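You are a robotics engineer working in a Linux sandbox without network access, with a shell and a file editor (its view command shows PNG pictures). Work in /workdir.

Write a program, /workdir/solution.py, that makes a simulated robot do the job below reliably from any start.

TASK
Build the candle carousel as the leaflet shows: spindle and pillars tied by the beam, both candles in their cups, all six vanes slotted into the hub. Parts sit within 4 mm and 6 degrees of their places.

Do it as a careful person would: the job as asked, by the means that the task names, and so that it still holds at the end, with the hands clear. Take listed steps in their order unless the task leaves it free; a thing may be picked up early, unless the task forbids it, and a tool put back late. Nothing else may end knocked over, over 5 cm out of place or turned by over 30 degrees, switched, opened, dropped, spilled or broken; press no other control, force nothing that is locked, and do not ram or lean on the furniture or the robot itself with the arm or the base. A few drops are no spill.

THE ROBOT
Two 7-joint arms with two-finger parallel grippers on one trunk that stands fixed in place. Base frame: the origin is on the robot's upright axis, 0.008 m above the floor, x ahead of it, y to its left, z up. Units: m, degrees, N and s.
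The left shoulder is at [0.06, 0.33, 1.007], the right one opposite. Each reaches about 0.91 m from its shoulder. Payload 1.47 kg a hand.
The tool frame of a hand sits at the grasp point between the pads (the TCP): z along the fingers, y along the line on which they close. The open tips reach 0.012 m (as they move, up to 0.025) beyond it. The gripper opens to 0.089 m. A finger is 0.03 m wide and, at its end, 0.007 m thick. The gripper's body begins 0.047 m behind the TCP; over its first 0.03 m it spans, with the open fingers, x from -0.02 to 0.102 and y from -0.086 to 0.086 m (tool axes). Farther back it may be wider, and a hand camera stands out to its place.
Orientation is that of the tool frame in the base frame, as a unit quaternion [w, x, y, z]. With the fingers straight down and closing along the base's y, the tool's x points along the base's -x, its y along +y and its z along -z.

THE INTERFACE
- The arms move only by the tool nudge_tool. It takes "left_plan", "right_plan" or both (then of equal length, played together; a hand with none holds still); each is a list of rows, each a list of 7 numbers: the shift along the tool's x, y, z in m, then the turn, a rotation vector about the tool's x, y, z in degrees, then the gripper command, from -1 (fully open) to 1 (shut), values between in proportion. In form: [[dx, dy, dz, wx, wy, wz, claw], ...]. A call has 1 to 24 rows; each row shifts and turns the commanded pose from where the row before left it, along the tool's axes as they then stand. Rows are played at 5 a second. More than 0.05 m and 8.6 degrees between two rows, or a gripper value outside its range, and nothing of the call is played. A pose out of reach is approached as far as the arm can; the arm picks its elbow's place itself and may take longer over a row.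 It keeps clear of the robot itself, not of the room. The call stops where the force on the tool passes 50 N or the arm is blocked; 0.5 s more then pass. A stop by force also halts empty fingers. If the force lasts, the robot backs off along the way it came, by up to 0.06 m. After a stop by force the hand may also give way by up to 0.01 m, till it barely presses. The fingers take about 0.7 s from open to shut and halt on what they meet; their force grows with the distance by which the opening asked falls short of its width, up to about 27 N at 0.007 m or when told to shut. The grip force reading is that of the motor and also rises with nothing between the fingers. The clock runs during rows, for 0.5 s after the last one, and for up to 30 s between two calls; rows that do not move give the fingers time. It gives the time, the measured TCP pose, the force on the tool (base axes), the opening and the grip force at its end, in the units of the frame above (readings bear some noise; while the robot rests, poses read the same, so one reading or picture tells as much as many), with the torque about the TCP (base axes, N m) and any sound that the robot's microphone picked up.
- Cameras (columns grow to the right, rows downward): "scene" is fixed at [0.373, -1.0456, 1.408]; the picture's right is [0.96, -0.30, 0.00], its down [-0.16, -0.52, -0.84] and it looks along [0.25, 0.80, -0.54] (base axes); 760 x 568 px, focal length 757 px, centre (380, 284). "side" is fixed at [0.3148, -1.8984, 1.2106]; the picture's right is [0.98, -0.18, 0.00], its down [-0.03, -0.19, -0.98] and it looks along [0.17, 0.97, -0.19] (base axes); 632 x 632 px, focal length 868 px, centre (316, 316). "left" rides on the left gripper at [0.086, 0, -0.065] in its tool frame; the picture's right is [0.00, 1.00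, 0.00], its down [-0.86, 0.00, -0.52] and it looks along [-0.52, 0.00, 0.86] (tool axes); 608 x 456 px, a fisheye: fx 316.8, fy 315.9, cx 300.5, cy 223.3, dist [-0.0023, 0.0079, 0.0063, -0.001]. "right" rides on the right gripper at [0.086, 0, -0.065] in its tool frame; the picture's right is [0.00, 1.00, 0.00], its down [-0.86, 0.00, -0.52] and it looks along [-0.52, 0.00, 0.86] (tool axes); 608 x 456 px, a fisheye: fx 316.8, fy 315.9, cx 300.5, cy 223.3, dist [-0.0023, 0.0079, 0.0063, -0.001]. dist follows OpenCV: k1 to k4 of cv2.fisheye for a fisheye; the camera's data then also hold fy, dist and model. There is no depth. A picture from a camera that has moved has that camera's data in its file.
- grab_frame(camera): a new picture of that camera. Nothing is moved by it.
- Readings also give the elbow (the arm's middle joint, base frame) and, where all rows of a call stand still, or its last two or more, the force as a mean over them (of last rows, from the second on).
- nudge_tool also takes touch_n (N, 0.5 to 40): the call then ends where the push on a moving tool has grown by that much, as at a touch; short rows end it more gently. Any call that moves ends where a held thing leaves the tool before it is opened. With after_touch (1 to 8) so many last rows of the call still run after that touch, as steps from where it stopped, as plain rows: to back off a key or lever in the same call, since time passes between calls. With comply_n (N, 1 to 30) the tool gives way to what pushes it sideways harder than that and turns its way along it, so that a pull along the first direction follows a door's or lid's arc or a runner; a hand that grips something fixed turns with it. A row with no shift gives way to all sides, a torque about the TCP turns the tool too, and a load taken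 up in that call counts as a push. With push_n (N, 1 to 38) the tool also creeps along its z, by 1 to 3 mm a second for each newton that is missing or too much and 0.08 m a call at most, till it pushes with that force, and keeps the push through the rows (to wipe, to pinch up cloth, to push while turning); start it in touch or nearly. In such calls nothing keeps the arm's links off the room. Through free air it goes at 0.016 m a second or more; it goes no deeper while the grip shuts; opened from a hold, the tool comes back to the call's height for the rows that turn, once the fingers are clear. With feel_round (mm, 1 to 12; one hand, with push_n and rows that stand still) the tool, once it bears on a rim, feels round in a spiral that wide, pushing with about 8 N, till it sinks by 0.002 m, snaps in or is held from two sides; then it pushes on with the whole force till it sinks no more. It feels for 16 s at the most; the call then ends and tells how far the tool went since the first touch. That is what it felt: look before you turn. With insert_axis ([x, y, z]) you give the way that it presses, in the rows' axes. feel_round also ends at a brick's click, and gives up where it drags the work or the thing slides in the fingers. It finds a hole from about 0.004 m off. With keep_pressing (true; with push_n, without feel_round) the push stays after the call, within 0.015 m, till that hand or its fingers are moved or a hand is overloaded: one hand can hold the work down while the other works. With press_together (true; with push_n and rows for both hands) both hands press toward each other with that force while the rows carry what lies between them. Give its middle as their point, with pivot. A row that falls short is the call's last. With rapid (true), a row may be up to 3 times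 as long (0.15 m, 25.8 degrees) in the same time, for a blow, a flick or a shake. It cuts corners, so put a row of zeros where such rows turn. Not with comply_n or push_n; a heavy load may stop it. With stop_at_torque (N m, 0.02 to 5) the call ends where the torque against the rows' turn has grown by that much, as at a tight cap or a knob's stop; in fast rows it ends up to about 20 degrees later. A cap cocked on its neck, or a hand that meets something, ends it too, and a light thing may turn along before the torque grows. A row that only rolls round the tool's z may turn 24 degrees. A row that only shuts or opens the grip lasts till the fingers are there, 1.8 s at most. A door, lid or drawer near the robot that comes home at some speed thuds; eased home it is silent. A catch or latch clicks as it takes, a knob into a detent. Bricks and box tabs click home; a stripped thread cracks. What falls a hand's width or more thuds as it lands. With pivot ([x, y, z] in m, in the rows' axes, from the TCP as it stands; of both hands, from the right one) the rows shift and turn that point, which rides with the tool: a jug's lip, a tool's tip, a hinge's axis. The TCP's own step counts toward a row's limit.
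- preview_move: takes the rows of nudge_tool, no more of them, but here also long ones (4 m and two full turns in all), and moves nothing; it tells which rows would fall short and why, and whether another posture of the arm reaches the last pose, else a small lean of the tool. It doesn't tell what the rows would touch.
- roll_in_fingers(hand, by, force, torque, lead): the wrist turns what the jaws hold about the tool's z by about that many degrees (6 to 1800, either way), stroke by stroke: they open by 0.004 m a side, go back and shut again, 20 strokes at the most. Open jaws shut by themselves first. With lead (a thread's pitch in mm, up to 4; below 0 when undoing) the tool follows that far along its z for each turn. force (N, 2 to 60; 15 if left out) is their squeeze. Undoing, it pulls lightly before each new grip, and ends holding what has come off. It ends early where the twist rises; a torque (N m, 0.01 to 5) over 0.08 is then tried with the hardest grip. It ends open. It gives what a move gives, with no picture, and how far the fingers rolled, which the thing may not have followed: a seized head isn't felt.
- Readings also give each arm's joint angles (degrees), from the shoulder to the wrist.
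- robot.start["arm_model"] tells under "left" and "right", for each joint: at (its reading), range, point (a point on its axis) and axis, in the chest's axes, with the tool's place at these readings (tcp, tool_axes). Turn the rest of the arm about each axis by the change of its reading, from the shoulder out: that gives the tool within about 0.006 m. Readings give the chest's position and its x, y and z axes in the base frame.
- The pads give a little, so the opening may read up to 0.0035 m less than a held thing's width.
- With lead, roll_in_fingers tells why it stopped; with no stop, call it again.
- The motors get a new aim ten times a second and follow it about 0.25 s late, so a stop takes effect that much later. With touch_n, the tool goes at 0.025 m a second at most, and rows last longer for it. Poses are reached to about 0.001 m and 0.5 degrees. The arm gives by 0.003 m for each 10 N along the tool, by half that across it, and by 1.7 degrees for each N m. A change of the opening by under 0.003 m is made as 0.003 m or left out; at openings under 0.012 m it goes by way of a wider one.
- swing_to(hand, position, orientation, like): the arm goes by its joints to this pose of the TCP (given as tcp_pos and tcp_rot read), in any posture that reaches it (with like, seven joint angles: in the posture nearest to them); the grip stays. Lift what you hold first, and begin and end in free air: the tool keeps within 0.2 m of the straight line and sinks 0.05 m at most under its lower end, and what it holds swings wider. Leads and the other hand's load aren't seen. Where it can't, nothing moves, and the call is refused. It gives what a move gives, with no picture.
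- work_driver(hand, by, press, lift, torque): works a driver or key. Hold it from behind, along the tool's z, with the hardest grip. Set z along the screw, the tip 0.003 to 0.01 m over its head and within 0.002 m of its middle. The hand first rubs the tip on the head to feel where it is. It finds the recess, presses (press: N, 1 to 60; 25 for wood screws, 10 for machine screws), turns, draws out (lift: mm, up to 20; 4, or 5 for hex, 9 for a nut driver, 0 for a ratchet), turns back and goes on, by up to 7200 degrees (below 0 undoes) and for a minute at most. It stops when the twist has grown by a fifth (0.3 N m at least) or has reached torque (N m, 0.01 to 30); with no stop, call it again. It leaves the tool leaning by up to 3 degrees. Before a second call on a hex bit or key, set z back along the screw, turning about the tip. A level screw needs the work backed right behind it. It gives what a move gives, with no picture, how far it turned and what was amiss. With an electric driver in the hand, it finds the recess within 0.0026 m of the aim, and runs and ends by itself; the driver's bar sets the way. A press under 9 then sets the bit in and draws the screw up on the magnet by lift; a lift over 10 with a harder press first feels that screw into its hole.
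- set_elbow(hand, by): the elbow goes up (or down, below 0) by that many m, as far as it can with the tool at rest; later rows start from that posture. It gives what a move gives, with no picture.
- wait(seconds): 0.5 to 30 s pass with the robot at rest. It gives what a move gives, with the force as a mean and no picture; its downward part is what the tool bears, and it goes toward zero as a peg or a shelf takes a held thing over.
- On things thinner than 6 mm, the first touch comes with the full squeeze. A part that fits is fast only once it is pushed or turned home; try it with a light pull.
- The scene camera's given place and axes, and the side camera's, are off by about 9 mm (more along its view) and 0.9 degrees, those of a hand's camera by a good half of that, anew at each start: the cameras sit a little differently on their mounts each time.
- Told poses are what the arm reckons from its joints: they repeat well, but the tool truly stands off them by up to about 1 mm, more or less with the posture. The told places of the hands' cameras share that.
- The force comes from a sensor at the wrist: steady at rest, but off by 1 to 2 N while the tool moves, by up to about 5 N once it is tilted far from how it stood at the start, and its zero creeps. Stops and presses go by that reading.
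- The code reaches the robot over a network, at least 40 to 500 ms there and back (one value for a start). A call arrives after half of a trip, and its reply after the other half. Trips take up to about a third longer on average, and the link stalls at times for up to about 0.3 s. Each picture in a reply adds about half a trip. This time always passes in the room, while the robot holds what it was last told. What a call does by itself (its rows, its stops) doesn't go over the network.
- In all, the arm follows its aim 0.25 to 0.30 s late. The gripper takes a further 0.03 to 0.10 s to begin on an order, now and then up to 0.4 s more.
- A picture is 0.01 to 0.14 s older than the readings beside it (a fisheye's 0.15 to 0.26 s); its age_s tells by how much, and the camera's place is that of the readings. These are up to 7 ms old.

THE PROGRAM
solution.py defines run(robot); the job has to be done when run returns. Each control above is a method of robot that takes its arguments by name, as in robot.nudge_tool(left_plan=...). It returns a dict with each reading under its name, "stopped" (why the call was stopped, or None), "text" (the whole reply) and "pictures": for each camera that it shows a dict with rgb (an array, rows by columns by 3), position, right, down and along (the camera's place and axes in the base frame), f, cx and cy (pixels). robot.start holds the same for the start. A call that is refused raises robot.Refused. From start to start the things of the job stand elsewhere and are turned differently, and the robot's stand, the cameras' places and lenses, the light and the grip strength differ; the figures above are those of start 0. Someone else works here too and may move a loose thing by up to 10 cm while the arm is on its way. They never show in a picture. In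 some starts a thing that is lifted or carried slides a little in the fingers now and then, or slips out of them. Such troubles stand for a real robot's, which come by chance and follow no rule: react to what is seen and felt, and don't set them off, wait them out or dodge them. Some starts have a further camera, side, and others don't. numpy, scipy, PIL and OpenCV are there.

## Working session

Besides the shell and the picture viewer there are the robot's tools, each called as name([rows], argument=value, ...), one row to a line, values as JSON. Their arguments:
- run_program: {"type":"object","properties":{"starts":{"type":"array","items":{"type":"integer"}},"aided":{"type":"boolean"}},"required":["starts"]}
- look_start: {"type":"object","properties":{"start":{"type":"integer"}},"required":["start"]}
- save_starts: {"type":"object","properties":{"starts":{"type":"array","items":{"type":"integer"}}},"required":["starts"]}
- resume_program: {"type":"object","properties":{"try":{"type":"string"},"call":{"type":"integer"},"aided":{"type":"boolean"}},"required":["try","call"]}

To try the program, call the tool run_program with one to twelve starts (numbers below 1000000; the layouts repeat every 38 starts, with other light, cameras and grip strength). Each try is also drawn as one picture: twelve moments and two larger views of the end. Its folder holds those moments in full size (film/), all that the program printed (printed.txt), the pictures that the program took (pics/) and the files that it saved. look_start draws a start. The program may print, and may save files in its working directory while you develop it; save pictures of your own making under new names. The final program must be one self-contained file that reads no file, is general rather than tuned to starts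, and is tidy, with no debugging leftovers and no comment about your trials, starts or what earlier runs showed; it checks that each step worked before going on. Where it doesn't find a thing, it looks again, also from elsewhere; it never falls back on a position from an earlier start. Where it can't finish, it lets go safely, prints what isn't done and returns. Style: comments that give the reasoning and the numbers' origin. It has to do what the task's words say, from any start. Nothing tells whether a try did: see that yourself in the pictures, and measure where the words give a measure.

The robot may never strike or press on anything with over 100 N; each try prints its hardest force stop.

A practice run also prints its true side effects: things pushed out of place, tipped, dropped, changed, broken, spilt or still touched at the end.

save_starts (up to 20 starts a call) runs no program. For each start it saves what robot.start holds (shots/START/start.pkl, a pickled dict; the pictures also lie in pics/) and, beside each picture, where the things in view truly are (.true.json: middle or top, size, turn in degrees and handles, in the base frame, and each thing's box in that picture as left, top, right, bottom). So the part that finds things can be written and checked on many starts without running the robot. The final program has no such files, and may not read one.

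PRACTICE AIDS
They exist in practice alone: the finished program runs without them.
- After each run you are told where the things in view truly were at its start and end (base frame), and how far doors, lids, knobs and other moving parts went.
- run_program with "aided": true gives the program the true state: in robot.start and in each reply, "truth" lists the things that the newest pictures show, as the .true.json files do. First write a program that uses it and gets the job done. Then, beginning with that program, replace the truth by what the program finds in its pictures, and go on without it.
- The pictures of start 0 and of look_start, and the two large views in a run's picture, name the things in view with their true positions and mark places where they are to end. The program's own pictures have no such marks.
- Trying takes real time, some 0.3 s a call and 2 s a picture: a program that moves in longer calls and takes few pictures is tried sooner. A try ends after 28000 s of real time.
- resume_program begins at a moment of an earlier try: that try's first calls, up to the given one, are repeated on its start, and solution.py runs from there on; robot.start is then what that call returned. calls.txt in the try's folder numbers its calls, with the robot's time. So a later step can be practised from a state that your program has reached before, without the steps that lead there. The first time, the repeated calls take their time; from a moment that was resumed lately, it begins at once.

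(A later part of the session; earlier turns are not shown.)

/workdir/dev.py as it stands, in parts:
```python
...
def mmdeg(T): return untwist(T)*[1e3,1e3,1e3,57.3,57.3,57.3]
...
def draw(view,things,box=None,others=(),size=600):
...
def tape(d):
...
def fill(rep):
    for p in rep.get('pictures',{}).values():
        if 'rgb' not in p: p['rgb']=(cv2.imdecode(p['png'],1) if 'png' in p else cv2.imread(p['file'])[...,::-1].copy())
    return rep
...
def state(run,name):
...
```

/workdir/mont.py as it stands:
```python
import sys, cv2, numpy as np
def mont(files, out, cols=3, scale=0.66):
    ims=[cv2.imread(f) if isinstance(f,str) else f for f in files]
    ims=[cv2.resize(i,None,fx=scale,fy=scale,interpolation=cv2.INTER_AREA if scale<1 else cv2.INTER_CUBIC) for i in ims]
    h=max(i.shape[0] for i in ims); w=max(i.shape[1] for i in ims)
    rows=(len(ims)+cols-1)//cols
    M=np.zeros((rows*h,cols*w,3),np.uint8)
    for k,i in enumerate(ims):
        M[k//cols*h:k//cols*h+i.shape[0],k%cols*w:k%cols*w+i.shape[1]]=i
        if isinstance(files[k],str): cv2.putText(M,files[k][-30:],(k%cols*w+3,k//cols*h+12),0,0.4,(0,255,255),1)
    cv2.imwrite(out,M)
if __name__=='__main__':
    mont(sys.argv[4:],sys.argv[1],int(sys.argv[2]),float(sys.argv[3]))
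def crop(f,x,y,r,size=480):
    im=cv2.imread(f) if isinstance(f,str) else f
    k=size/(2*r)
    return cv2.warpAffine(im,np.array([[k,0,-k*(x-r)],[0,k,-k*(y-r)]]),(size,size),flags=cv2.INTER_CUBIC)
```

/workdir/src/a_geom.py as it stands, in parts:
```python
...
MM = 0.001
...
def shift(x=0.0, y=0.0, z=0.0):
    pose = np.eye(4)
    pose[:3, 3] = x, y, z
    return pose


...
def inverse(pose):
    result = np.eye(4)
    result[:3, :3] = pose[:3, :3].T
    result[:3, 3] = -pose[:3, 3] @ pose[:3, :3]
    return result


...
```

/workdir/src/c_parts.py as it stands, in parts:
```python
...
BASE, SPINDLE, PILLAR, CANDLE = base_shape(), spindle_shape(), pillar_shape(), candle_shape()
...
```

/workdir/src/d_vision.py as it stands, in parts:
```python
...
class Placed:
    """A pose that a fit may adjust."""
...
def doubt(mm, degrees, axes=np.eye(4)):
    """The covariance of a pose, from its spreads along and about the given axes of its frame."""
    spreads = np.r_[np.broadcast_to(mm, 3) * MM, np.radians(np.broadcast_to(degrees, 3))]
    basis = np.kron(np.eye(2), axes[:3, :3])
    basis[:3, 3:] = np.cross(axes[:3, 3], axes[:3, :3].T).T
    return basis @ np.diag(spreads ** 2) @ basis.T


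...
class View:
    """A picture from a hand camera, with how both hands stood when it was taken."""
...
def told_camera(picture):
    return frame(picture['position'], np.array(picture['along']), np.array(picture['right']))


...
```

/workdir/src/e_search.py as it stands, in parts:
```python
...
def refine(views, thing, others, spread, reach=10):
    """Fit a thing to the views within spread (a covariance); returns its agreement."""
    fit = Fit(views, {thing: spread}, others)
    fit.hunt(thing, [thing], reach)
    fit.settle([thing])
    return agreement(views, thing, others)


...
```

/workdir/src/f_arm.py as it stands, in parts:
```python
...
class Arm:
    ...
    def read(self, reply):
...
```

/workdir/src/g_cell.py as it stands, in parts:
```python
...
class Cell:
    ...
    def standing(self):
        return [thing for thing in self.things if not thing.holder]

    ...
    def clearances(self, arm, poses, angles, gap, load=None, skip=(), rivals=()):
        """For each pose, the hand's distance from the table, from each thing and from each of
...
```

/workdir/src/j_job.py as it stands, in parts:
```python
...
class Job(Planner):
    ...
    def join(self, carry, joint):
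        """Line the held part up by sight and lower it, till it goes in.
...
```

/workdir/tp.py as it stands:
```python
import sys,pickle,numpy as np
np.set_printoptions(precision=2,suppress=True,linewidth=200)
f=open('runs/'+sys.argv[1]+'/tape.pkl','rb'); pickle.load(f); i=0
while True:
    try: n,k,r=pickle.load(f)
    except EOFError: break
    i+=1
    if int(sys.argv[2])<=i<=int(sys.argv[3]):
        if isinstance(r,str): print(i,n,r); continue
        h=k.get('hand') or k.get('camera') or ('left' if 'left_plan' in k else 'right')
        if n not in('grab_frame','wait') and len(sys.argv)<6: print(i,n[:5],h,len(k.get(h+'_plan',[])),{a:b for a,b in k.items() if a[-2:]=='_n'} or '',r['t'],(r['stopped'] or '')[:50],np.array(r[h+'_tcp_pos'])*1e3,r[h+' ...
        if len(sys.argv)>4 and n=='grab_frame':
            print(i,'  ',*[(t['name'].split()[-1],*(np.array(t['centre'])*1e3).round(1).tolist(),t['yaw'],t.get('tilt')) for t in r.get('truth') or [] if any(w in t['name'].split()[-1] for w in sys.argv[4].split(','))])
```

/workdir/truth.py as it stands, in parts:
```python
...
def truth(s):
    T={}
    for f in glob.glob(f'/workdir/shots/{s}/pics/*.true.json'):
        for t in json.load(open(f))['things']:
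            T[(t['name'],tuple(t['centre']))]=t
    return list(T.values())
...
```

```bash
cd /workdir && cat > t36.py <<'E'
from dev import *
for nm in ('40P','48M','79P','85M','129P'):
    J=state('028_start83',nm)
    print(nm,'leaflet',mmdeg(J.leaflet.pose), 'spindle',[mmdeg(t.place) for t in J.things if t.shape is SPINDLE])
    for a in J.arms:
        r=J.clearances(a,a.pose[None],a.angles[None],a.gap)[0]
        names=['table','ped']+[t.shape.name for t in J.standing()]
        print('   ',a.name,mmdeg(a.pose),a.gap,[(n,round(v*1e3,1)) for n,v in zip(names,r) if v<0.04])
print([t for t in truth(83%38) if 'leaf' in t['name']])
E
python t36.py; cat runs/028_start83/log.txt | head -40 | cut -c1-220; python tp.py 028_start83 44 49 | cut -c1-400
```

```text
40P leaflet [ 774.21 -402.6   743.82   -0.04    0.    -97.66] spindle [array([783.23,  21.63, 792.53, 109.04,  27.4 , -64.25])]
    left [747.39  25.02 852.09 -71.61 133.88 -26.42] 10.8 [('spindle', np.float64(7.8))]
    right [ 390.   -389.9  1147.    176.93   -0.18   31.25] 88.8 []
48M leaflet [ 774.21 -402.6   743.82   -0.04    0.    -97.66] spindle [array([786.48,  23.21, 792.34, 104.84,  57.99, -83.18])]
    left [ 390.1   389.7  1147.1  -177.07   -0.    -31.1 ] 10.8 []
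    right [716.5  -86.2  804.   -74.17 135.29  19.58] 28.799999999999997 [('table', np.float64(33.5)), ('leaflet', np.float64(29.9)), ('rail', np.float64(30.7)), ('spindle', np.float64(16.1))]
79P leaflet [ 774.21 -402.6   743.82   -0.04    0.    -97.66] spindle [array([785.94,  23.24, 792.59, 104.88,  57.5 , -82.84])]
    left [ 390.1   389.1  1146.9  -177.22    0.18  -30.95] 88.4 []
    right [ 390.5  -390.5  1147.1   177.24    0.36   31.49] 88.8 []
85M leaflet [ 774.21 -402.6   743.82   -0.04    0.    -97.66] spindle [array([786.57,  23.04, 792.44, 107.94,  41.77, -73.89])]
    left [ 390.1   389.1  1146.9  -177.22    0.18  -30.95] 88.4 []
    right [717.   -74.5  787.7  -71.24 129.55   0.46] 28.799999999999997 [('table', np.float64(13.6)), ('rail', np.float64(8.6)), ('spindle', np.float64(6.7)), ('vane', np.float64(27.7))]
129P leaflet [ 792.97 -312.29  743.78    0.      0.    -99.52] spindle [array([785.56,  22.84, 792.48, 104.92,  57.46, -82.9 ])]
    left [ 390.5   390.3  1147.2   177.07    0.18   31.1 ] 88.4 []
    right [ 390.4  -390.   1147.2   177.12   -0.18   31.47] 88.8 []
[{'name': 'candle carousel leaflet', 'centre': [0.787, -0.299, 0.871], 'size': [0.42, 0.193, 0.265], 'yaw': -97.0, 'tilt': 0, 'foot_top_z': [0.738, 1.004], 'box': [-65, 266, 79, 438]}]
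[25 117s] base [560.73  59.3  743.83] 0.85 1603 [ 4.31  2.42 -1.07  0.31 -0.09  0.41] [ 5.1   5.02 -6.22  0.45  0.11 -0.04]
[25 117s] seat? hub 0.03 [-2.11 -2.21 -0.36 -2.46  1.91  0.04] [-0. -0.  0.]
[25 117s] seat? beam 0.0 [ 0.2  -0.97 -0.01  0.01  0.08 -0.46] [-0. -0.  0.]
[25 117s] seat? pillar 0.02 [-0.29  0.04  1.04  0.08 -0.74  0.  ] [-0. -0.  0.]
[25 117s] seat? pillar 0.01 [ 0.   -0.05 -0.01  0.26 -0.01  0.  ] [-0. -0.  0.]
[25 117s] seat? spindle 0.13 [-0.12  0.01 -0.24 -0.01 -1.66 -0.  ] [-0. -0.  0.]
[25 117s] seat? candle 0.0 [-0.12 -0.21  0.01  0.51 -0.35  0.  ] [-0. -0.  0.]
[25 117s] seat? candle 0.0 [-0.05  0.07  0.   -0.13  0.03  0.  ] [-0. -0.  0.]
[25 117s] cand block 0.58 0.73 282 [0.69 0.37 0.74] [-0.  0.  1.] False
[25 117s] cand block 0.56 0.47 391 [ 0.59 -0.24  0.75] [-0. -0.  1.] False
[25 117s] cand block 0.54 0.41 374 [ 0.6  -0.25  0.74] [-0. -0.  1.] False
[25 117s] cand block 0.51 0.49 267 [0.68 0.4  0.74] [ 0. -0.  1.] False
[25 117s] cand block 0.46 0.33 387 [ 0.58 -0.29  0.74] [-0. -0.  1.] False
[25 117s] cand block 0.42 0.34 322 [0.7  0.33 0.74] [ 0. -0.  1.] False
[25 117s] cand block 0.41 0.47 224 [0.67 0.45 0.74] [-0.  0.  1.] False
[25 117s] cand block 0.37 0.4 216 [0.66 0.47 0.74] [ 0. -0.  1.] False
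[25 117s] cand block 0.35 0.31 332 [ 0.6  -0.13  0.74] [-0.  0.  1.] False
[25 117s] cand block 0.34 0.35 291 [ 0.61 -0.1   0.74] [-0. -0.  1.] False
[25 117s] cand block 0.32 0.24 292 [ 0.6  -0.17  0.74] [-0.  0.  1.] False
[25 117s] cand block 0.3 0.12 325 [0.62 0.01 0.74] [0. 0. 1.] False
[25 117s] cand block 0.27 0.24 340 [ 0.57 -0.07  0.74] [-0.  0.  1.] False
[25 117s] cand block 0.27 0.25 296 [ 0.56 -0.37  0.74] [-0. -0.  1.] False
[25 117s] cand block 0.27 0.16 72 [0.36 0.7  0.74] [0. 0. 1.] False
[25 117s] cand rail 0.76 0.86 389 [ 0.59 -0.25  0.74] [ 0. -0.  1.] False
[25 117s] cand spindle 0.64 0.91 897 [0.62 0.21 0.79] [ 0.97  0.03 -0.23] False
[25 117s] cand pillar 0.6 0.95 239 [0.7  0.34 0.75] [-0.  0.  1.] False
[25 117s] cand pillar 0.6 0.92 177 [0.69 0.39 0.75] [-0. -0.  1.] False
[25 117s] cand beam 0.74 0.98 410 [0.52 0.31 0.74] [-0.  0.  1.] False
[25 117s] cand beam 0.6 0.64 399 [0.51 0.3  0.76] [0.76 0.65 0.  ] False
[25 117s] cand hub 0.7 0.97 640 [ 0.35 -0.08  0.74] [-0.  0.  1.] False
[25 117s] cand hub 0.62 0.86 447 [ 0.35 -0.08  0.77] [ 0. -0. -1.] False
[25 117s] cand candle 0.58 0.98 139 [0.72 0.26 0.75] [0. 0. 1.] False
[25 117s] cand candle 0.52 0.95 130 [0.72 0.26 0.75] [0. 0. 1.] False
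[25 117s] cand candle 0.51 0.3 147 [ 0.56 -0.01  0.75] [0. 0. 1.] False
[25 117s] cand candle 0.5 0.34 160 [0.57 0.12 0.75] [ 0. -0.  1.] False
[25 117s] cand candle 0.43 0.95 119 [0.71 0.3  0.75] [-0.  0.  1.] False
[25 117s] cand candle 0.4 0.95 111 [0.71 0.3  0.75] [ 0. -0.  1.] False
[25 117s] cand vane 0.75 0.95 566 [ 0.46 -0.08  0.76] [0.13 0.54 0.83] False
[25 117s] cand vane 0.7 0.96 404 [ 0.59 -0.17  0.76] [-0.05  0.01  1.  ] False
[25 117s] cand vane 0.69 0.92 297 [ 0.46 -0.41  0.76] [ 0.37 -0.42  0.83] False
44 swing right 0  185.3  [ 605.1 -260.8 1058.7] [-0.1, -0.2, -0.1] 28.8 [0, -1, 2, 110, 21, 53, 48] 
45 swing right 0  187.4  [708.6 -97.  825.2] [-0.2, -0.2, 0.0] 28.8 [17, 40, 0, 91, 37, 33, 110] 
48 nudge right 15 {'touch_n': 4} 191.2 stopped in row 8 (right hand): the force on the to [716.5 -86.2 804. ] [-0.2, -0.1, -0.2] 28.8 [17, 44, 0, 88, 38, 32, 110] 
49 swing right 0  192.9  [ 712.7 -109.2  902. ] [0.2, -0.3, 0.2] 28.8 [16, 33, -2, 90, 32, 40, 105] 
```

```bash
cd /workdir && cat > t37.py <<'E'
import pickle,glob,re,numpy as np
from truth import truth
for d in sorted(glob.glob('runs/0[12]*')):
    fs=sorted(glob.glob(d+'/state*S.pkl'),key=lambda f:int(re.findall(r'state(\d+)',f)[0]))
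    if not fs: continue
    s=int(d.split('start')[1]); t=[t for t in truth(s%38) if 'leaf' in t['name']][0]
    out=[]
    for f in (fs[0],fs[-1]):
        st=pickle.load(open(f,'rb')); L=[p for n,p,h,b in st['things'] if n=='leaflet']
        if not L: out.append('NONE'); continue
        L=L[0]; e=L[:2,:2].T@(L[:2,3]-t['centre'][:2])*1e3
        out.append('%5.0f %4.0f %5.1f'%(*e,np.degrees(np.arctan2(L[1,0],L[0,0]))-t['yaw']))
    print(d[5:],s%38,t['centre'][:2],t['yaw'],' | '.join(out))
E
python t37.py; cat src/e_search.py
```

```text
# ======================================================================================
# Searching: finding things on the table by their paint
# ======================================================================================

class Chart:
    """What a set of views shows above a patch of the table, layer by layer.

    A place inside a thing has that thing's paint from wherever it is seen, and a place beside
    it has not. So a thing is found by sliding its inside and its surroundings over the layers.
    """

    CELL = 3 * MM

    def __init__(self, views, low, high, explained=()):
        """The paint of the explained things is left out, so that only what else there is shows."""
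        self.views, self.low = views, np.array(low)
        self.size = np.ceil((np.array(high) - low) / self.CELL / 8).astype(int) * 8
        self.clear = [self.past(view, [arm.load for arm in view.told if arm.load], 0.4) for view in views]
        self.fresh = [self.past(view, explained, 1.5) if explained else 1 for view in views]
        self.layers = {}

    @staticmethod
    def past(view, things, distance):
        """The part of a picture in which neither the hands nor things show within distance."""
        lens = view.picture
        rows, columns = lens['rgb'].shape[:2]
        pixels = np.stack(np.meshgrid(np.arange(2, columns, 4), np.arange(2, rows, 4)), -1)
        off_axis = (pixels - [lens['cx'], lens['cy']]) / [lens['f'], lens['fy']]
        angle = length(off_axis)[..., None]
        rays = np.concatenate([np.sin(angle) * unit(off_axis), np.cos(angle)], -1)
        shown = view.shows(apply(view.camera, distance * rays.reshape(-1, 3)), things, 3 * MM)
        return cv2.resize(shown.reshape(pixels.shape[:2]).astype(np.float32), (columns, rows))

    def sightings(self, paint, height):
        """Each view's share of the paint on the cells at that height, and whether it sees them."""
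        coarse = np.stack(np.meshgrid(*(np.arange(3.5, n, 8) for n in self.size), indexing='ij'), -1)
        points = np.insert(self.low + coarse * self.CELL, 2, height, -1)
        for view, clear, fresh in zip(self.views, self.clear, self.fresh):
            pixels = cv2.resize(view.pixels(points).astype(np.float32), None, fx=8, fy=8)
            yield sample(view.paints[paint] * fresh, pixels), sample(clear, pixels)

    def layer(self, paint, height):
        key = paint, round(height / (4 * MM))
        if key not in self.layers:
            shares, seen = np.array(list(self.sightings(paint, key[1] * 4 * MM))).swapaxes(0, 1)
            self.layers[key] = (shares * seen).sum(0) / (seen.sum(0) + 0.3)
        return self.layers[key]

    def table_height(self, lowest, highest):
        """The height at which the views agree best on what is table top and what is not."""
        def discord(height):
            shares, seen = np.array(list(self.sightings(BLUE, height))).swapaxes(0, 1)
            mean = (shares * seen).sum(0) / (seen.sum(0) + 1e-6)
            return (seen * (shares - mean) ** 2).sum() / np.maximum(seen.sum(0) - 1, 0).sum()

        # The outlines that agree are those of the flat parts, about 12 mm above the top.
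        return min(np.arange(lowest, highest, 4 * MM), key=discord) - 12 * MM

    def table_outline(self, height):
        blue = (self.layer(BLUE, height) > 0.5).astype(np.uint8)
        cells = np.argwhere(cv2.morphologyEx(blue, cv2.MORPH_OPEN, np.ones((15, 15))))
        return cv2.convexHull((self.low + cells * self.CELL).astype(np.float32))

    def candidates(self, shape, rests, table):
        """The likely poses of a shape on the table, best first, as (score, pose)."""
        found = []
        rows, columns = self.size
        for rest, period in rests:
            rest = shift(*-apply(rest, shape.middle)[:2], table.height) @ rest
            marks = list(probes(shape, rest))
            reach = max(length(point[:2]) for point, _, _ in marks)
            count = int(np.ceil(np.radians(period) * reach / (3 * MM + reach / 12)))
            turns = np.array([turn(Z, period * k / count) for k in range(count)])
            scores = np.zeros((count, rows, columns), np.float32)
            for point, paint, weight in marks:
                layer = np.float32(weight) * self.layer(paint, max(point[2], table.height))
                for score, (i, j) in zip(scores, np.round(turns[:, :2, :3] @ point / self.CELL).astype(int)):
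                    score[max(-i, 0):rows - max(i, 0), max(-j, 0):columns - max(j, 0)] += (
                        layer[max(i, 0):rows - max(-i, 0), max(j, 0):columns - max(-j, 0)])
            best = scores.max(0)
            for i, j in np.argwhere((best >= cv2.dilate(best, np.ones((9, 9)))) & (best > 0.15)):
                place = self.low + np.array([i, j]) * self.CELL
                if table.room(place) > -10 * MM:
                    found.append((best[i, j], shift(*place) @ turns[scores[:, i, j].argmax()] @ rest))
        return sorted(found, key=lambda candidate: -candidate[0])


class Table:
    def __init__(self, height, outline=None):
        self.height, self.outline = height, outline

    def room(self, place):
        """How far within the table's edge a place lies."""
        return cv2.pointPolygonTest(self.outline, (float(place[0]), float(place[1])), True)


@functools.lru_cache(None)
def cloud(shape):
    """For each paint of a shape: points within it, points a little outside, and how little."""
    halo = 4 * MM + shape.radius / 25
    points = shape.middle + (shape.extent + 2 * halo) * np.random.default_rng(0).uniform(-1, 1, (80000, 3))
    distances = shape.distances(points)
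    result = {}
    for paint in set(shape.solid_paints) - {ANY}:
        away = distances[np.equal(shape.solid_paints, paint)].min(0)
        result[paint] = points[away < 0][:1500], points[(away > halo) & (away < 2 * halo)], halo
    return result


def probes(shape, rest, count=40):
    """(point, paint, weight): within a resting shape a paint counts for it, beside it against it."""
    for paint, (inside, outside, halo) in cloud(shape).items():
        inside, outside = apply(rest, inside), apply(rest, outside)
        beside = outside[cKDTree(inside[:, :2]).query(outside[:, :2])[0] > halo]
        for sign, points in ((1, inside), (-1, beside)):
            # Each next point is the farthest from those taken, which spreads them evenly.
            nearest = np.full(len(points), np.inf)
            for _ in range(count):
                point = points[nearest.argmax()]
                nearest = np.minimum(nearest, length(points - point))
                yield point, paint, sign / count / len(cloud(shape))


def overlap(thing, other, margin):
    """The share of a thing that lies within margin of another."""
    points = np.vstack([inside[::10] for inside, _, _ in cloud(thing.shape).values()])
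    return np.mean(other.shape.distance(apply(inverse(other.place) @ thing.place, points)) < margin)


def refine(views, thing, others, spread, reach=10):
    """Fit a thing to the views within spread (a covariance); returns its agreement."""
    fit = Fit(views, {thing: spread}, others)
    fit.hunt(thing, [thing], reach)
    fit.settle([thing])
    return agreement(views, thing, others)


def find(chart, shape, rests, table, known, count=1, fallen=False):
    """Up to count things of that shape that the views bear out and that aren't among the known.
    For a fallen thing the rests are only rough."""
    found, sure = [], []
    for score, pose in chart.candidates(shape, rests, table)[:4 * count + 20]:
        thing = Thing(shape, pose)
        if len(sure) >= count and score < 0.8 * sure[count - 1]:
            break
        if any(overlap(thing, other, 3 * MM) > 0.5 for other in known):
            continue
        off = max(2.5, (shape.radius / 0.07) ** 2)    # mm; the larger a thing, the vaguer its place
        spread = level_doubt(thing, (off, off, 0.5), (0.05, 0.05, 3))
        if fallen:
            spread = doubt(2, 4 if shape in RODS else (8, 4, 4), shift(*shape.middle))
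            refine(chart.views, thing, known, 4 * spread, 16)
        share, points = refine(chart.views, thing, known, spread, 5 + 2 * off)
        log('cand', shape.name, round(score, 2), round(share, 2), points, thing.pose[:3, 3], thing.pose[:3, 2], fallen)  # DEV
        # A true fit shows three quarters of its outline or more; one to the leaflet's drawings
        # up to 0.6, or more of a few points, with a score under 0.3.
        if share > (0.55 if fallen else 0.7) and (share + score - 1) * points > 10:
            # Of two fits to one thing, the one that accounts for more edges is right.
            found = sorted(found + [((share - 0.5) * points, share, score, thing)], key=lambda fit: -fit[0])
            found = [fit for i, fit in enumerate(found)
                     if all(overlap(fit[-1], better[-1], 10 * MM) < 0.4 for better in found[:i])]
            sure = sorted((score for _, share, score, _ in found if share > 0.75), reverse=True)
    return [fit[-1] for fit in found[:count]]Traceback (most recent call last):
  File "/workdir/t37.py", line 6, in <module>
    s=int(d.split('start')[1]); t=[t for t in truth(s%38) if 'leaf' in t['name']][0]
                                  ~~~~~~~~~~~~~~~~~~~~~~~~~~~~~~~~~~~~~~~~~~~~~~~^^^
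IndexError: list index out of range
```

```bash
cd /workdir && sed -i "s/t=\[t for t in truth(s%38) if 'leaf' in t\['name'\]\]\[0\]/t=([t for t in truth(s%38) if 'leaf' in t['name']]+[dict(centre=[0,0],yaw=0)])[0]/" t37.py && python t37.py
```

```text
021_start0 0 [0, 0] 0   511  827 -83.2 |   511  827 -83.2
021_start7 7 [0.787, -0.299] -97.0    -6   -0  -0.6 |    -6   -0  -0.6
022_start1 1 [0, 0] 0   160  971 -113.0 |   160  971 -113.0
022_start10 10 [0, 0] 0   263  911 -83.1 |   263  911 -83.1
022_start11 11 [0.864, -0.238] -85.0    -1    1  -0.0 |    -1    1  -0.0
022_start12 12 [0, 0] 0   462  907 -89.7 |   462  907 -89.7
022_start13 13 [0, 0] 0   -17  821 -103.3 |   -17  821 -103.3
022_start14 14 [0, 0] 0   176  892 -103.0 |   176  892 -103.0
022_start15 15 [0, 0] 0   225  908 -94.4 |   225  908 -94.4
022_start16 16 [0, 0] 0    70  960 -89.8 |    70  960 -89.8
022_start5 5 [0, 0] 0   503  840 -72.3 |   503  840 -72.3
022_start6 6 [0, 0] 0   385  897 -102.4 |   385  897 -102.4
022_start8 8 [0, 0] 0   323  801 -78.5 |   316  799 -78.4
022_start9 9 [0, 0] 0   317  848 -80.7 |   317  848 -80.7
023_start11 11 [0.864, -0.238] -85.0    -1    1  -0.1 |    -1    1  -0.1
023_start17 17 [0, 0] 0   509  745 -88.3 |   509  745 -88.3
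023_start18 18 [0, 0] 0   450  826 -76.8 |   450  826 -76.8
023_start19 19 [0, 0] 0   356  806 -70.9 |   356  806 -70.9
023_start20 20 [0, 0] 0   465  765 -75.0 |   465  765 -75.0
023_start21 21 [0, 0] 0   486  721 -74.5 |   486  721 -74.5
023_start22 22 [0, 0] 0   203  898 -93.8 |   203  898 -93.8
023_start23 23 [0, 0] 0   240  883 -100.6 |   240  883 -100.6
023_start24 24 [0, 0] 0   265  984 -88.6 |   265  984 -88.6
023_start25 25 [0, 0] 0   432  732 -79.0 |   432  732 -79.0
023_start26 26 [0, 0] 0   121  888 -95.3 |   121  888 -95.3
023_start6 6 [0, 0] 0   391  895 -102.0 |   391  895 -102.0
024_start21 21 [0, 0] 0   487  720 -74.4 |   487  720 -74.4
024_start27 27 [0, 0] 0   357  913 -88.1 |   357  913 -88.1
024_start28 28 [0, 0] 0   317  961 -83.9 |   317  961 -83.9
024_start29 29 [0, 0] 0   229  923 -86.9 |   229  923 -86.9
024_start30 30 [0, 0] 0   158 1020 -104.9 |   158 1020 -104.9
024_start31 31 [0, 0] 0   315  987 -99.8 |   315  987 -99.8
024_start32 32 [0, 0] 0   284  714 -85.4 |   284  714 -85.4
024_start33 33 [0, 0] 0    21  997 -101.8 |    21  997 -101.8
024_start34 34 [0, 0] 0    57  891 -107.2 |    57  891 -107.2
024_start35 35 [0, 0] 0   380  788 -83.7 |   380  788 -83.7
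024_start36 36 [0, 0] 0   329  933 -87.5 |   329  933 -87.5
024_start37 37 [0, 0] 0   277  932 -99.5 |   277  932 -99.5
025_start27 27 [0, 0] 0   359  912 -88.0 |   359  912 -88.0
025_start37 37 [0, 0] 0   145  930 -99.4 |   145  930 -99.4
025_start76 0 [0, 0] 0   508  827 -83.1 |   508  827 -83.1
025_start77 1 [0, 0] 0   133  970 -112.7 |   133  970 -112.7
025_start78 2 [0, 0] 0   255  991 -89.4 |   255  991 -89.4
025_start79 3 [0, 0] 0   277  822 -81.0 |   277  822 -81.0
025_start80 4 [0, 0] 0   177  853 -106.0 |   177  853 -106.0
025_start82 6 [0, 0] 0   386  895 -102.3 |   386  895 -102.3
025_start83 7 [0.787, -0.299] -97.0   -10   -0  -0.5 |   -10   -0  -0.5
025_start84 8 [0, 0] 0   322  802 -78.5 |   322  802 -78.5
025_start85 9 [0, 0] 0   316  849 -80.7 |   316  849 -80.7
025_start86 10 [0, 0] 0   262  910 -83.0 |   262  910 -83.0
026_start87 11 [0.864, -0.238] -85.0    -1    3  -0.0 |    -1    3  -0.0
026_start88 12 [0, 0] 0   464  906 -89.6 |   464  906 -89.6
026_start89 13 [0, 0] 0   -19  822 -103.3 |   -19  822 -103.3
026_start90 14 [0, 0] 0   301  893 -103.2 |   301  893 -103.2
026_start91 15 [0, 0] 0   226  908 -94.4 |   226  908 -94.4
026_start92 16 [0, 0] 0    67  959 -89.9 |    67  959 -89.9
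026_start93 17 [0, 0] 0   515  746 -88.4 |   515  746 -88.4
026_start94 18 [0, 0] 0   447  825 -76.8 |   447  825 -76.8
026_start95 19 [0, 0] 0   460  807 -70.7 |   460  807 -70.7
026_start96 20 [0, 0] 0   464  765 -75.0 |   464  765 -75.0
026_start97 21 [0, 0] 0   482  721 -74.4 |   482  721 -74.4
026_start98 22 [0, 0] 0   203  899 -93.8 |   203  899 -93.8
027_start97 21 [0, 0] 0   488  720 -74.3 |   488  720 -74.3
028_start83 7 [0.787, -0.299] -97.0   104    1  -0.6 |    12    8  -2.5
029_start90 14 [0, 0] 0   177  892 -102.9 |   177  892 -102.9
```

```bash
cd /workdir && cat src/d_vision.py; grep -l "read_survey" t*.py; 
```

```text
# ======================================================================================
# Seeing: fitting shapes to the edges in the hand cameras' pictures
# ======================================================================================

class Placed:
    """A pose that a fit may adjust."""

    def __init__(self, pose):
        self.pose = pose


class Thing(Placed):
    """A shape with a pose: in the tool frame of the arm that holds it, in the frame of the
    part that bears it, or else in the base frame."""

    def __init__(self, shape, pose, holder=None, bearer=None):
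        super().__init__(pose)
        self.shape, self.holder, self.bearer = shape, holder, bearer

    @property
    def place(self):
        """Its pose in the base frame."""
        if self.holder:
            return self.holder.pose @ self.holder.error.pose @ self.pose
        return self.bearer.place @ self.pose if self.bearer else self.pose

    def chain(self):
        return [self] + (self.bearer.chain() if self.bearer else [])


def doubt(mm, degrees, axes=np.eye(4)):
    """The covariance of a pose, from its spreads along and about the given axes of its frame."""
    spreads = np.r_[np.broadcast_to(mm, 3) * MM, np.radians(np.broadcast_to(degrees, 3))]
    basis = np.kron(np.eye(2), axes[:3, :3])
    basis[:3, 3:] = np.cross(axes[:3, 3], axes[:3, :3].T).T
    return basis @ np.diag(spreads ** 2) @ basis.T


def level_doubt(thing, mm, degrees):
    """The same along the room's axes, about the thing's middle."""
    return doubt(mm, degrees, frame(thing.shape.middle, thing.place[2, :3], thing.place[0, :3]))


class View:
    """A picture from a hand camera, with how both hands stood when it was taken."""

    def __init__(self, picture, arm, arms):
        self.picture, self.arm = picture, arm
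        self.told = {each: each.pose for each in arms}
        self.errors = {each: each.error for each in arms}
        self.hands = [each.hand for each in arms]
        # Light blurs before the camera's gamma is put on, so edges are found with that undone.
        self.rgb = 81 * (picture['rgb'].astype(np.float32) / 130) ** 1.6
        self.paints = paint_maps(picture['rgb'], arm.cast)

    def tool(self, arm):
        return self.told[arm] @ self.errors[arm].pose

    @property
    def camera(self):
        return self.tool(self.arm) @ self.arm.mount.pose

    def place(self, thing):
        return self.tool(thing.holder) @ thing.pose if thing.holder else thing.place

    def pixels(self, points):
        """Where points of the base frame show."""
        return project(self.picture, apply(inverse(self.camera), points))

    def shows(self, points, things=(), grow=1.0 * MM):
        """Which points lie in the picture, with neither a hand nor one of things before them."""
        shown = in_picture(self.picture, self.pixels(points))
        placed = [(thing.shape, self.place(thing)) for thing in (*self.hands, *things)]
        return shown & ~hidden(self.camera[:3, 3], points, placed, grow)


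def told_camera(picture):
    return frame(picture['position'], np.array(picture['along']), np.array(picture['right']))


def project(lens, points):
    """OpenCV's fisheye model, from the camera's frame to pixels."""
    off_axis = np.hypot(points[..., 0], points[..., 1]) + 1e-12
    angle = np.arctan2(off_axis, points[..., 2])
    bent = np.minimum(angle, 1.6) ** 2
    scale = angle * np.polyval([*lens['dist'][::-1], 1], bent) / off_axis
    return points[..., :2] * scale[..., None] * [lens['f'], lens['fy']] + [lens['cx'], lens['cy']]


def in_picture(lens, pixels, border=4):
    """Inside the frame, and inside the lens's circle, which cuts the corners off at 1.08 f."""
    rows, columns = lens['rgb'].shape[:2]
    inside = (pixels > border) & (pixels < [columns - 1 - border, rows - 1 - border])
    return inside.all(-1) & (length(pixels - [lens['cx'], lens['cy']]) < 1.08 * lens['f'] - border)


def hidden(eye, points, placed, grow):
    """Which points are hidden from eye by any of the (shape, pose) pairs."""
    result = np.zeros(len(points), bool)
    rays = points - eye
    for shape, pose in placed:
        middle = apply(pose, shape.middle) - eye
        share = np.clip(rays @ middle / (rays ** 2).sum(1), 0, 1)
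        near = ~result & (length(share[:, None] * rays - middle) < shape.radius + 2 * grow)
        if near.any():
            back = inverse(pose)
            result[near] = shape.hides(apply(back, eye), apply(back, points[near]), grow)
    return result


def sample(image, pixels, how=cv2.INTER_LINEAR):
    """The image's values at a two-dimensional array of pixels."""
    return cv2.remap(image, pixels.astype(np.float32), None, how, borderMode=cv2.BORDER_REPLICATE)


class Trace:
    """What one view shows across each visible edge point of one thing, reach pixels each way."""

    STEP = 0.5    # pixels between the samples across an edge
    SIDE = 4      # samples from an edge to where its two sides show their own colours

    def __init__(self, view, thing, others, reach):
        self.view, self.thing = view, thing
        pose = view.place(thing)
        points, across, paints, free = thing.shape.outline(apply(inverse(pose), view.camera[:3, 3]))
        world = apply(pose, points)
        covers = [(other.shape, view.place(other)) for other in (*view.hands, *others)
                  if other is not thing]
        # Very near the lens, the shape's own small errors would count for many pixels.
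        shown = in_picture(view.picture, view.pixels(world)) & (length(world - view.camera[:3, 3]) > 55 * MM)
        shown[shown] = ~hidden(view.camera[:3, 3], world[shown], covers, 0.8 * MM)
        self.points, self.paints, self.free = points[shown], paints[shown], free[shown]
        self.count = len(self.points)
        if self.count:
            to_camera = inverse(view.camera) @ pose
            self.across = rotate(to_camera, across[shown])
            sights = apply(to_camera, self.points)
            # An edge is good to 0.4 pixels, and the shapes are good to 0.2 mm.
            self.noise = np.hypot(0.4, 0.2 * MM * view.picture['f'] / length(sights))
            self.read(unit(sights), reach)

    def read(self, sights, reach):
        view, side = self.view, self.SIDE
        half = int(reach / self.STEP) + 1
        self.offsets = np.arange(-half, half + 1) * self.STEP
        steps = np.arange(-half - side, half + side + 1) * self.STEP / view.picture['f']
        lines = sights[:, None] + steps[:, None] * self.across[:, None]
        # Three lines side by side average the grain out without blurring the edge.
        along = 0.8 * np.cross(sights, self.across)[:, None] / view.picture['f']
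        pixels = [project(view.picture, lines + k * along) for k in (-1, 0, 1)]
        colours = sum(sample(view.rgb, p, cv2.INTER_CUBIC) for p in pixels) / 3
        self.slope = length(colours[:, side + 1:1 - side] - colours[:, side - 1:-side - 1])
        painted = np.zeros(lines.shape[:2])
        for paint in set(self.paints):
            painted[self.paints == paint] = sample(view.paints[paint], pixels[1][self.paints == paint])
        self.inside, outside = painted[:, :-2 * side], painted[:, 2 * side:]
        # An edge counts by its contrast, up to a limit, and more with the right paint within.
        contrast = self.slope / (self.slope + 3 + 0.05 * colours[:, side:-side].mean(2))
        ends = np.where(self.free[:, None], np.maximum(self.inside - outside, 0), 0)
        self.strength = contrast * (0.25 + 0.5 * self.inside + 0.5 * ends)

    def drift(self):
        """How far, in pixels across the edges, the points have gone since they were traced."""
        to_camera = inverse(self.view.camera) @ self.view.place(self.thing)
        return self.view.picture['f'] * (unit(apply(to_camera, self.points)) * self.across).sum(1)

    def nearest_edges(self, drift):
        """For each point the best edge near its drift: where it is, and how clear."""
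        before, here, after = self.slope[:, :-2], self.slope[:, 1:-1], self.slope[:, 2:]
        peak = (here >= before) & (here > after)
        bend = np.minimum(before - 2 * here + after, -1e-6)
        places = self.offsets[1:-1] + self.STEP * np.clip(0.5 * (before - after) / bend, -1, 1)
        clear = peak * self.strength[:, 1:-1]
        best = (clear / (1 + ((places - drift[:, None]) / 2) ** 2)).argmax(1)
        rows = np.arange(self.count)
        return places[rows, best], clear[rows, best]

    def gradient(self, loose):
        """Pixels of drift for each point, per step of each loose pose in its own frame."""
        view, thing = self.view, self.thing
        world = apply(view.place(thing), self.points)
        pull = rotate(view.camera, self.across)
        pull *= view.picture['f'] / length(world - view.camera[:3, 3])[:, None]
        links = [(view.arm.mount, view.camera, -1), (view.errors[view.arm], view.tool(view.arm), -1)]
        links += [(link, view.place(link), 1) for link in thing.chain()]
        if thing.holder:
            links.append((view.errors[thing.holder], view.tool(thing.holder), 1))
        result = np.zeros((self.count, 6 * len(loose)))
        for placed, pose, sign in links:
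            if placed in loose:
                back, at = inverse(pose), 6 * loose.index(placed)
                local = rotate(back, pull)
                result[:, at:at + 6] += sign * np.c_[local, np.cross(apply(back, world), local)]
        return result

    def equations(self, loose, tolerance):
        """This trace's share of the normal equations, with the right side as the last column."""
        drift = self.drift()
        places, clear = self.nearest_edges(drift)
        misses = (places - drift) / self.noise
        weights = (clear / 0.6) ** 2 / (1 + (misses / tolerance) ** 2 / 2) ** 2    # stray edges fade out
        # Light and shade swell, shrink or shift a whole outline a little; that tells nothing of its pose.
        common = np.c_[0.7 * self.free, 0.25 * self.across]
        rows = np.c_[common, self.gradient(loose) / self.noise[:, None], misses]
        terms = rows.T @ (rows * weights[:, None])
        return terms[4:-1, 4:] - terms[4:-1, :4] @ np.linalg.solve(terms[:4, :4] + np.eye(4), terms[:4, 4:])


def trace_all(views, things, others, reach):
    traces = [Trace(view, thing, others, reach) for view in views for thing in things]
    return [trace for trace in traces if trace.count]


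class Fit:
    """Moves the poses in doubts till things lie on their edges in the views.

    Each keeps within its covariance of its prior, or else of where it is now. others are the
    things that may stand in the way.
    """

    def __init__(self, views, doubts, others=(), priors=()):
        self.views, self.others, self.loose = views, others, list(doubts)
        self.priors = {placed: placed.pose for placed in doubts} | dict(priors)
        self.doubts = {placed: covariance.copy() for placed, covariance in doubts.items()}
        for placed, covariance in self.doubts.items():
            if isinstance(placed, Thing) and placed.shape in RODS:
                covariance[5], covariance[:, 5], covariance[5, 5] = 0, 0, 1e-10

    def hunt(self, placed, things, reach, views=None):
        """Bring things onto their edges from up to reach pixels away, by moving one pose.

        Many poses are tried on the edges read once; the best of them breed the next round,
        while the edges are blurred less and less.
        """
        traces = trace_all(views or self.views, things, self.others, reach)
        if not traces:
            return
        gradient = np.vstack([trace.gradient([placed]) for trace in traces]).astype(np.float32)
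        strength = np.vstack([trace.strength for trace in traces]).astype(np.float32)
        strength = np.pad(strength - strength.mean(1, keepdims=True), ((0, 0), (1, 1)))
        starts = np.arange(len(strength)) * strength.shape[1]
        root = np.linalg.cholesky(self.doubts[placed])
        now = np.linalg.solve(root, untwist(inverse(self.priors[placed]) @ placed.pose))
        random = np.random.default_rng(0)
        tried = now + random.normal(size=(2000, 6)) * np.linspace(0, 1.5, 2000)[:, None] ** 0.5
        for blur in np.geomspace(reach / 6, 0.5, 6):
            blurred = cv2.GaussianBlur(strength, (0, 1), blur / Trace.STEP).ravel()
            columns = ((tried - now) @ root.T).astype(np.float32) @ gradient.T / Trace.STEP
            columns = np.clip(columns + strength.shape[1] / 2, 0, strength.shape[1] - 1).astype(int)
            scores = blurred[starts + columns].mean(1) - 0.001 * (tried ** 2).sum(1)
            best = tried[np.argsort(-scores)[:40]]
            scatter = 0.6 * np.linalg.cholesky(np.cov(best.T) + 1e-4 * np.eye(6))
            parents = best[(random.random(500) ** 2 * len(best)).astype(int)]
            tried = np.vstack([now, best, parents + random.normal(size=parents.shape) @ scatter.T])
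        placed.pose = placed.pose @ twist(root @ (best[0] - now))

    def settle(self, things, reaches=(3, 2)):
        """Least squares on the nearest edges."""
        loose = self.loose
        firmness = block_diag(*(np.linalg.inv(self.doubts[placed]) for placed in loose))
        for reach in reaches:
            traces = trace_all(self.views, things, self.others, reach)
            for tolerance in reach * np.array([1.0, 0.6, 0.4, 0.4]):
                normal = firmness.copy()
                push = -firmness @ np.concatenate([untwist(inverse(self.priors[placed]) @ placed.pose)
                                                   for placed in loose])
                for trace in traces:
                    terms = trace.equations(loose, tolerance)
                    normal += terms[:, :-1]
                    push += terms[:, -1]
                for placed, step in zip(loose, np.linalg.solve(normal, push).reshape(-1, 6)):
                    placed.pose = placed.pose @ twist(step)


def agreement(views, thing, others=()):
    """The share of a thing's visible outline that the pictures bear out, and its point count."""
    borne, count = 0.0, 0
    for trace in trace_all(views, [thing], others, 2):
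        places, clear = trace.nearest_edges(np.zeros(trace.count))
        painted = trace.inside[:, len(trace.offsets) // 2] > 0.2
        borne += (trace.free & painted & (np.abs(places) < 1) & (clear > 0.2)).sum()
        count += trace.free.sum()
    return borne / (count + 3), count


def gone(views, thing, others):
    """Whether the pictures show a good part of a thing's place, and none of them the thing.
    Glare may wash its paint out in one."""
    shares, counts = np.transpose([agreement([view], thing, others) for view in views])
    return counts.sum() > 50 and shares @ counts < 0.25 * counts.sum() and not (shares[counts > 12] > 0.55).any()
t13.py
t14.py
```

```bash
cd /workdir && cat > t38.py <<'E'
from dev import *
import re
def first_views(run):
    d='/workdir/runs/'+run
    fs=sorted(glob.glob(d+'/state*S.pkl'),key=lambda f:int(re.findall(r'state(\d+)',f)[0]))
    n=int(re.findall(r'state(\d+)',fs[0])[0])
    J=state(run,f'{n}S'); start,calls=tape(d); V=[]
    for nm,k,rep in calls[:n]:
        if nm=='grab_frame':
            a=[a for a in J.arms if a.name==k['camera']][0]; p=fill(rep)['pictures'][a.name]
            a.pose=told_camera(p)@inverse(a.told_mount); a.error=Placed(np.eye(4)); V.append(View(p,a,J.arms))
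        elif isinstance(rep,dict) and 't' in rep:
            for a in J.arms: a.read(rep)
    return J,V
if __name__=='__main__':
  for run in sys.argv[1:]:
    J,V=first_views(run); L=J.leaflet; P=L.pose; others=[J.base]
    out=[]
    for s in range(-180,181,30):
        L.pose=P@shift(s*MM); sh,n=refine(V,L,others,doubt((15, 3, 0.5), (0.05, 0.05, 1)),20)
        out.append('%d:%.2f/%d'%((inverse(P)@L.pose)[0,3]*1e3,sh,n))
    print(run,*out); L.pose=P
    cv2.imwrite('m.jpg',np.vstack([np.hstack([draw(v,[L],(304,228,304),others,560) for v in V[i:i+3]]) for i in (0,3)]))
E
python t38.py 025_start83 025_start37 024_start37 026_start90 026_start95 028_start83
```

```text
025_start83 -200:0.37/228 -125:0.37/219 -128:0.41/221 -88:0.41/217 -60:0.50/205 0:0.58/203 10:0.61/201 6:0.60/202 86:0.59/189 102:0.56/185 121:0.54/176 141:0.48/169 158:0.48/166
025_start37 -163:0.46/195 -139:0.46/197 -138:0.49/196 -61:0.56/194 -12:0.69/170 0:0.75/182 0:0.69/182 0:0.75/182 87:0.61/163 96:0.66/160 130:0.61/156 135:0.61/157 202:0.60/134
024_start37 -139:0.70/183 -132:0.65/182 -132:0.66/182 -133:0.66/182 -34:0.61/162 -33:0.60/162 0:0.58/156 1:0.52/156 64:0.53/135 78:0.54/144 129:0.47/132 144:0.39/127 210:0.31/112
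026_start90 -140:0.46/170 -128:0.54/168 -128:0.52/169 -129:0.53/169 -33:0.40/156 -33:0.42/156 2:0.36/146 0:0.38/146 78:0.33/124 81:0.35/124 131:0.26/111 141:0.31/107 177:0.25/96
026_start95 -174:0.52/230 -112:0.59/219 -102:0.65/219 -101:0.64/219 -120:0.59/219 -9:0.57/203 0:0.55/200 28:0.54/195 28:0.55/195 102:0.50/178 103:0.53/177 152:0.50/166 176:0.49/157
028_start83 -157:0.45/196 -115:0.55/205 -105:0.59/200 -106:0.59/200 -21:0.51/188 1:0.48/178 -5:0.48/188 23:0.54/173 18:0.47/172 101:0.46/148 104:0.49/148 171:0.37/123 165:0.41/124
```

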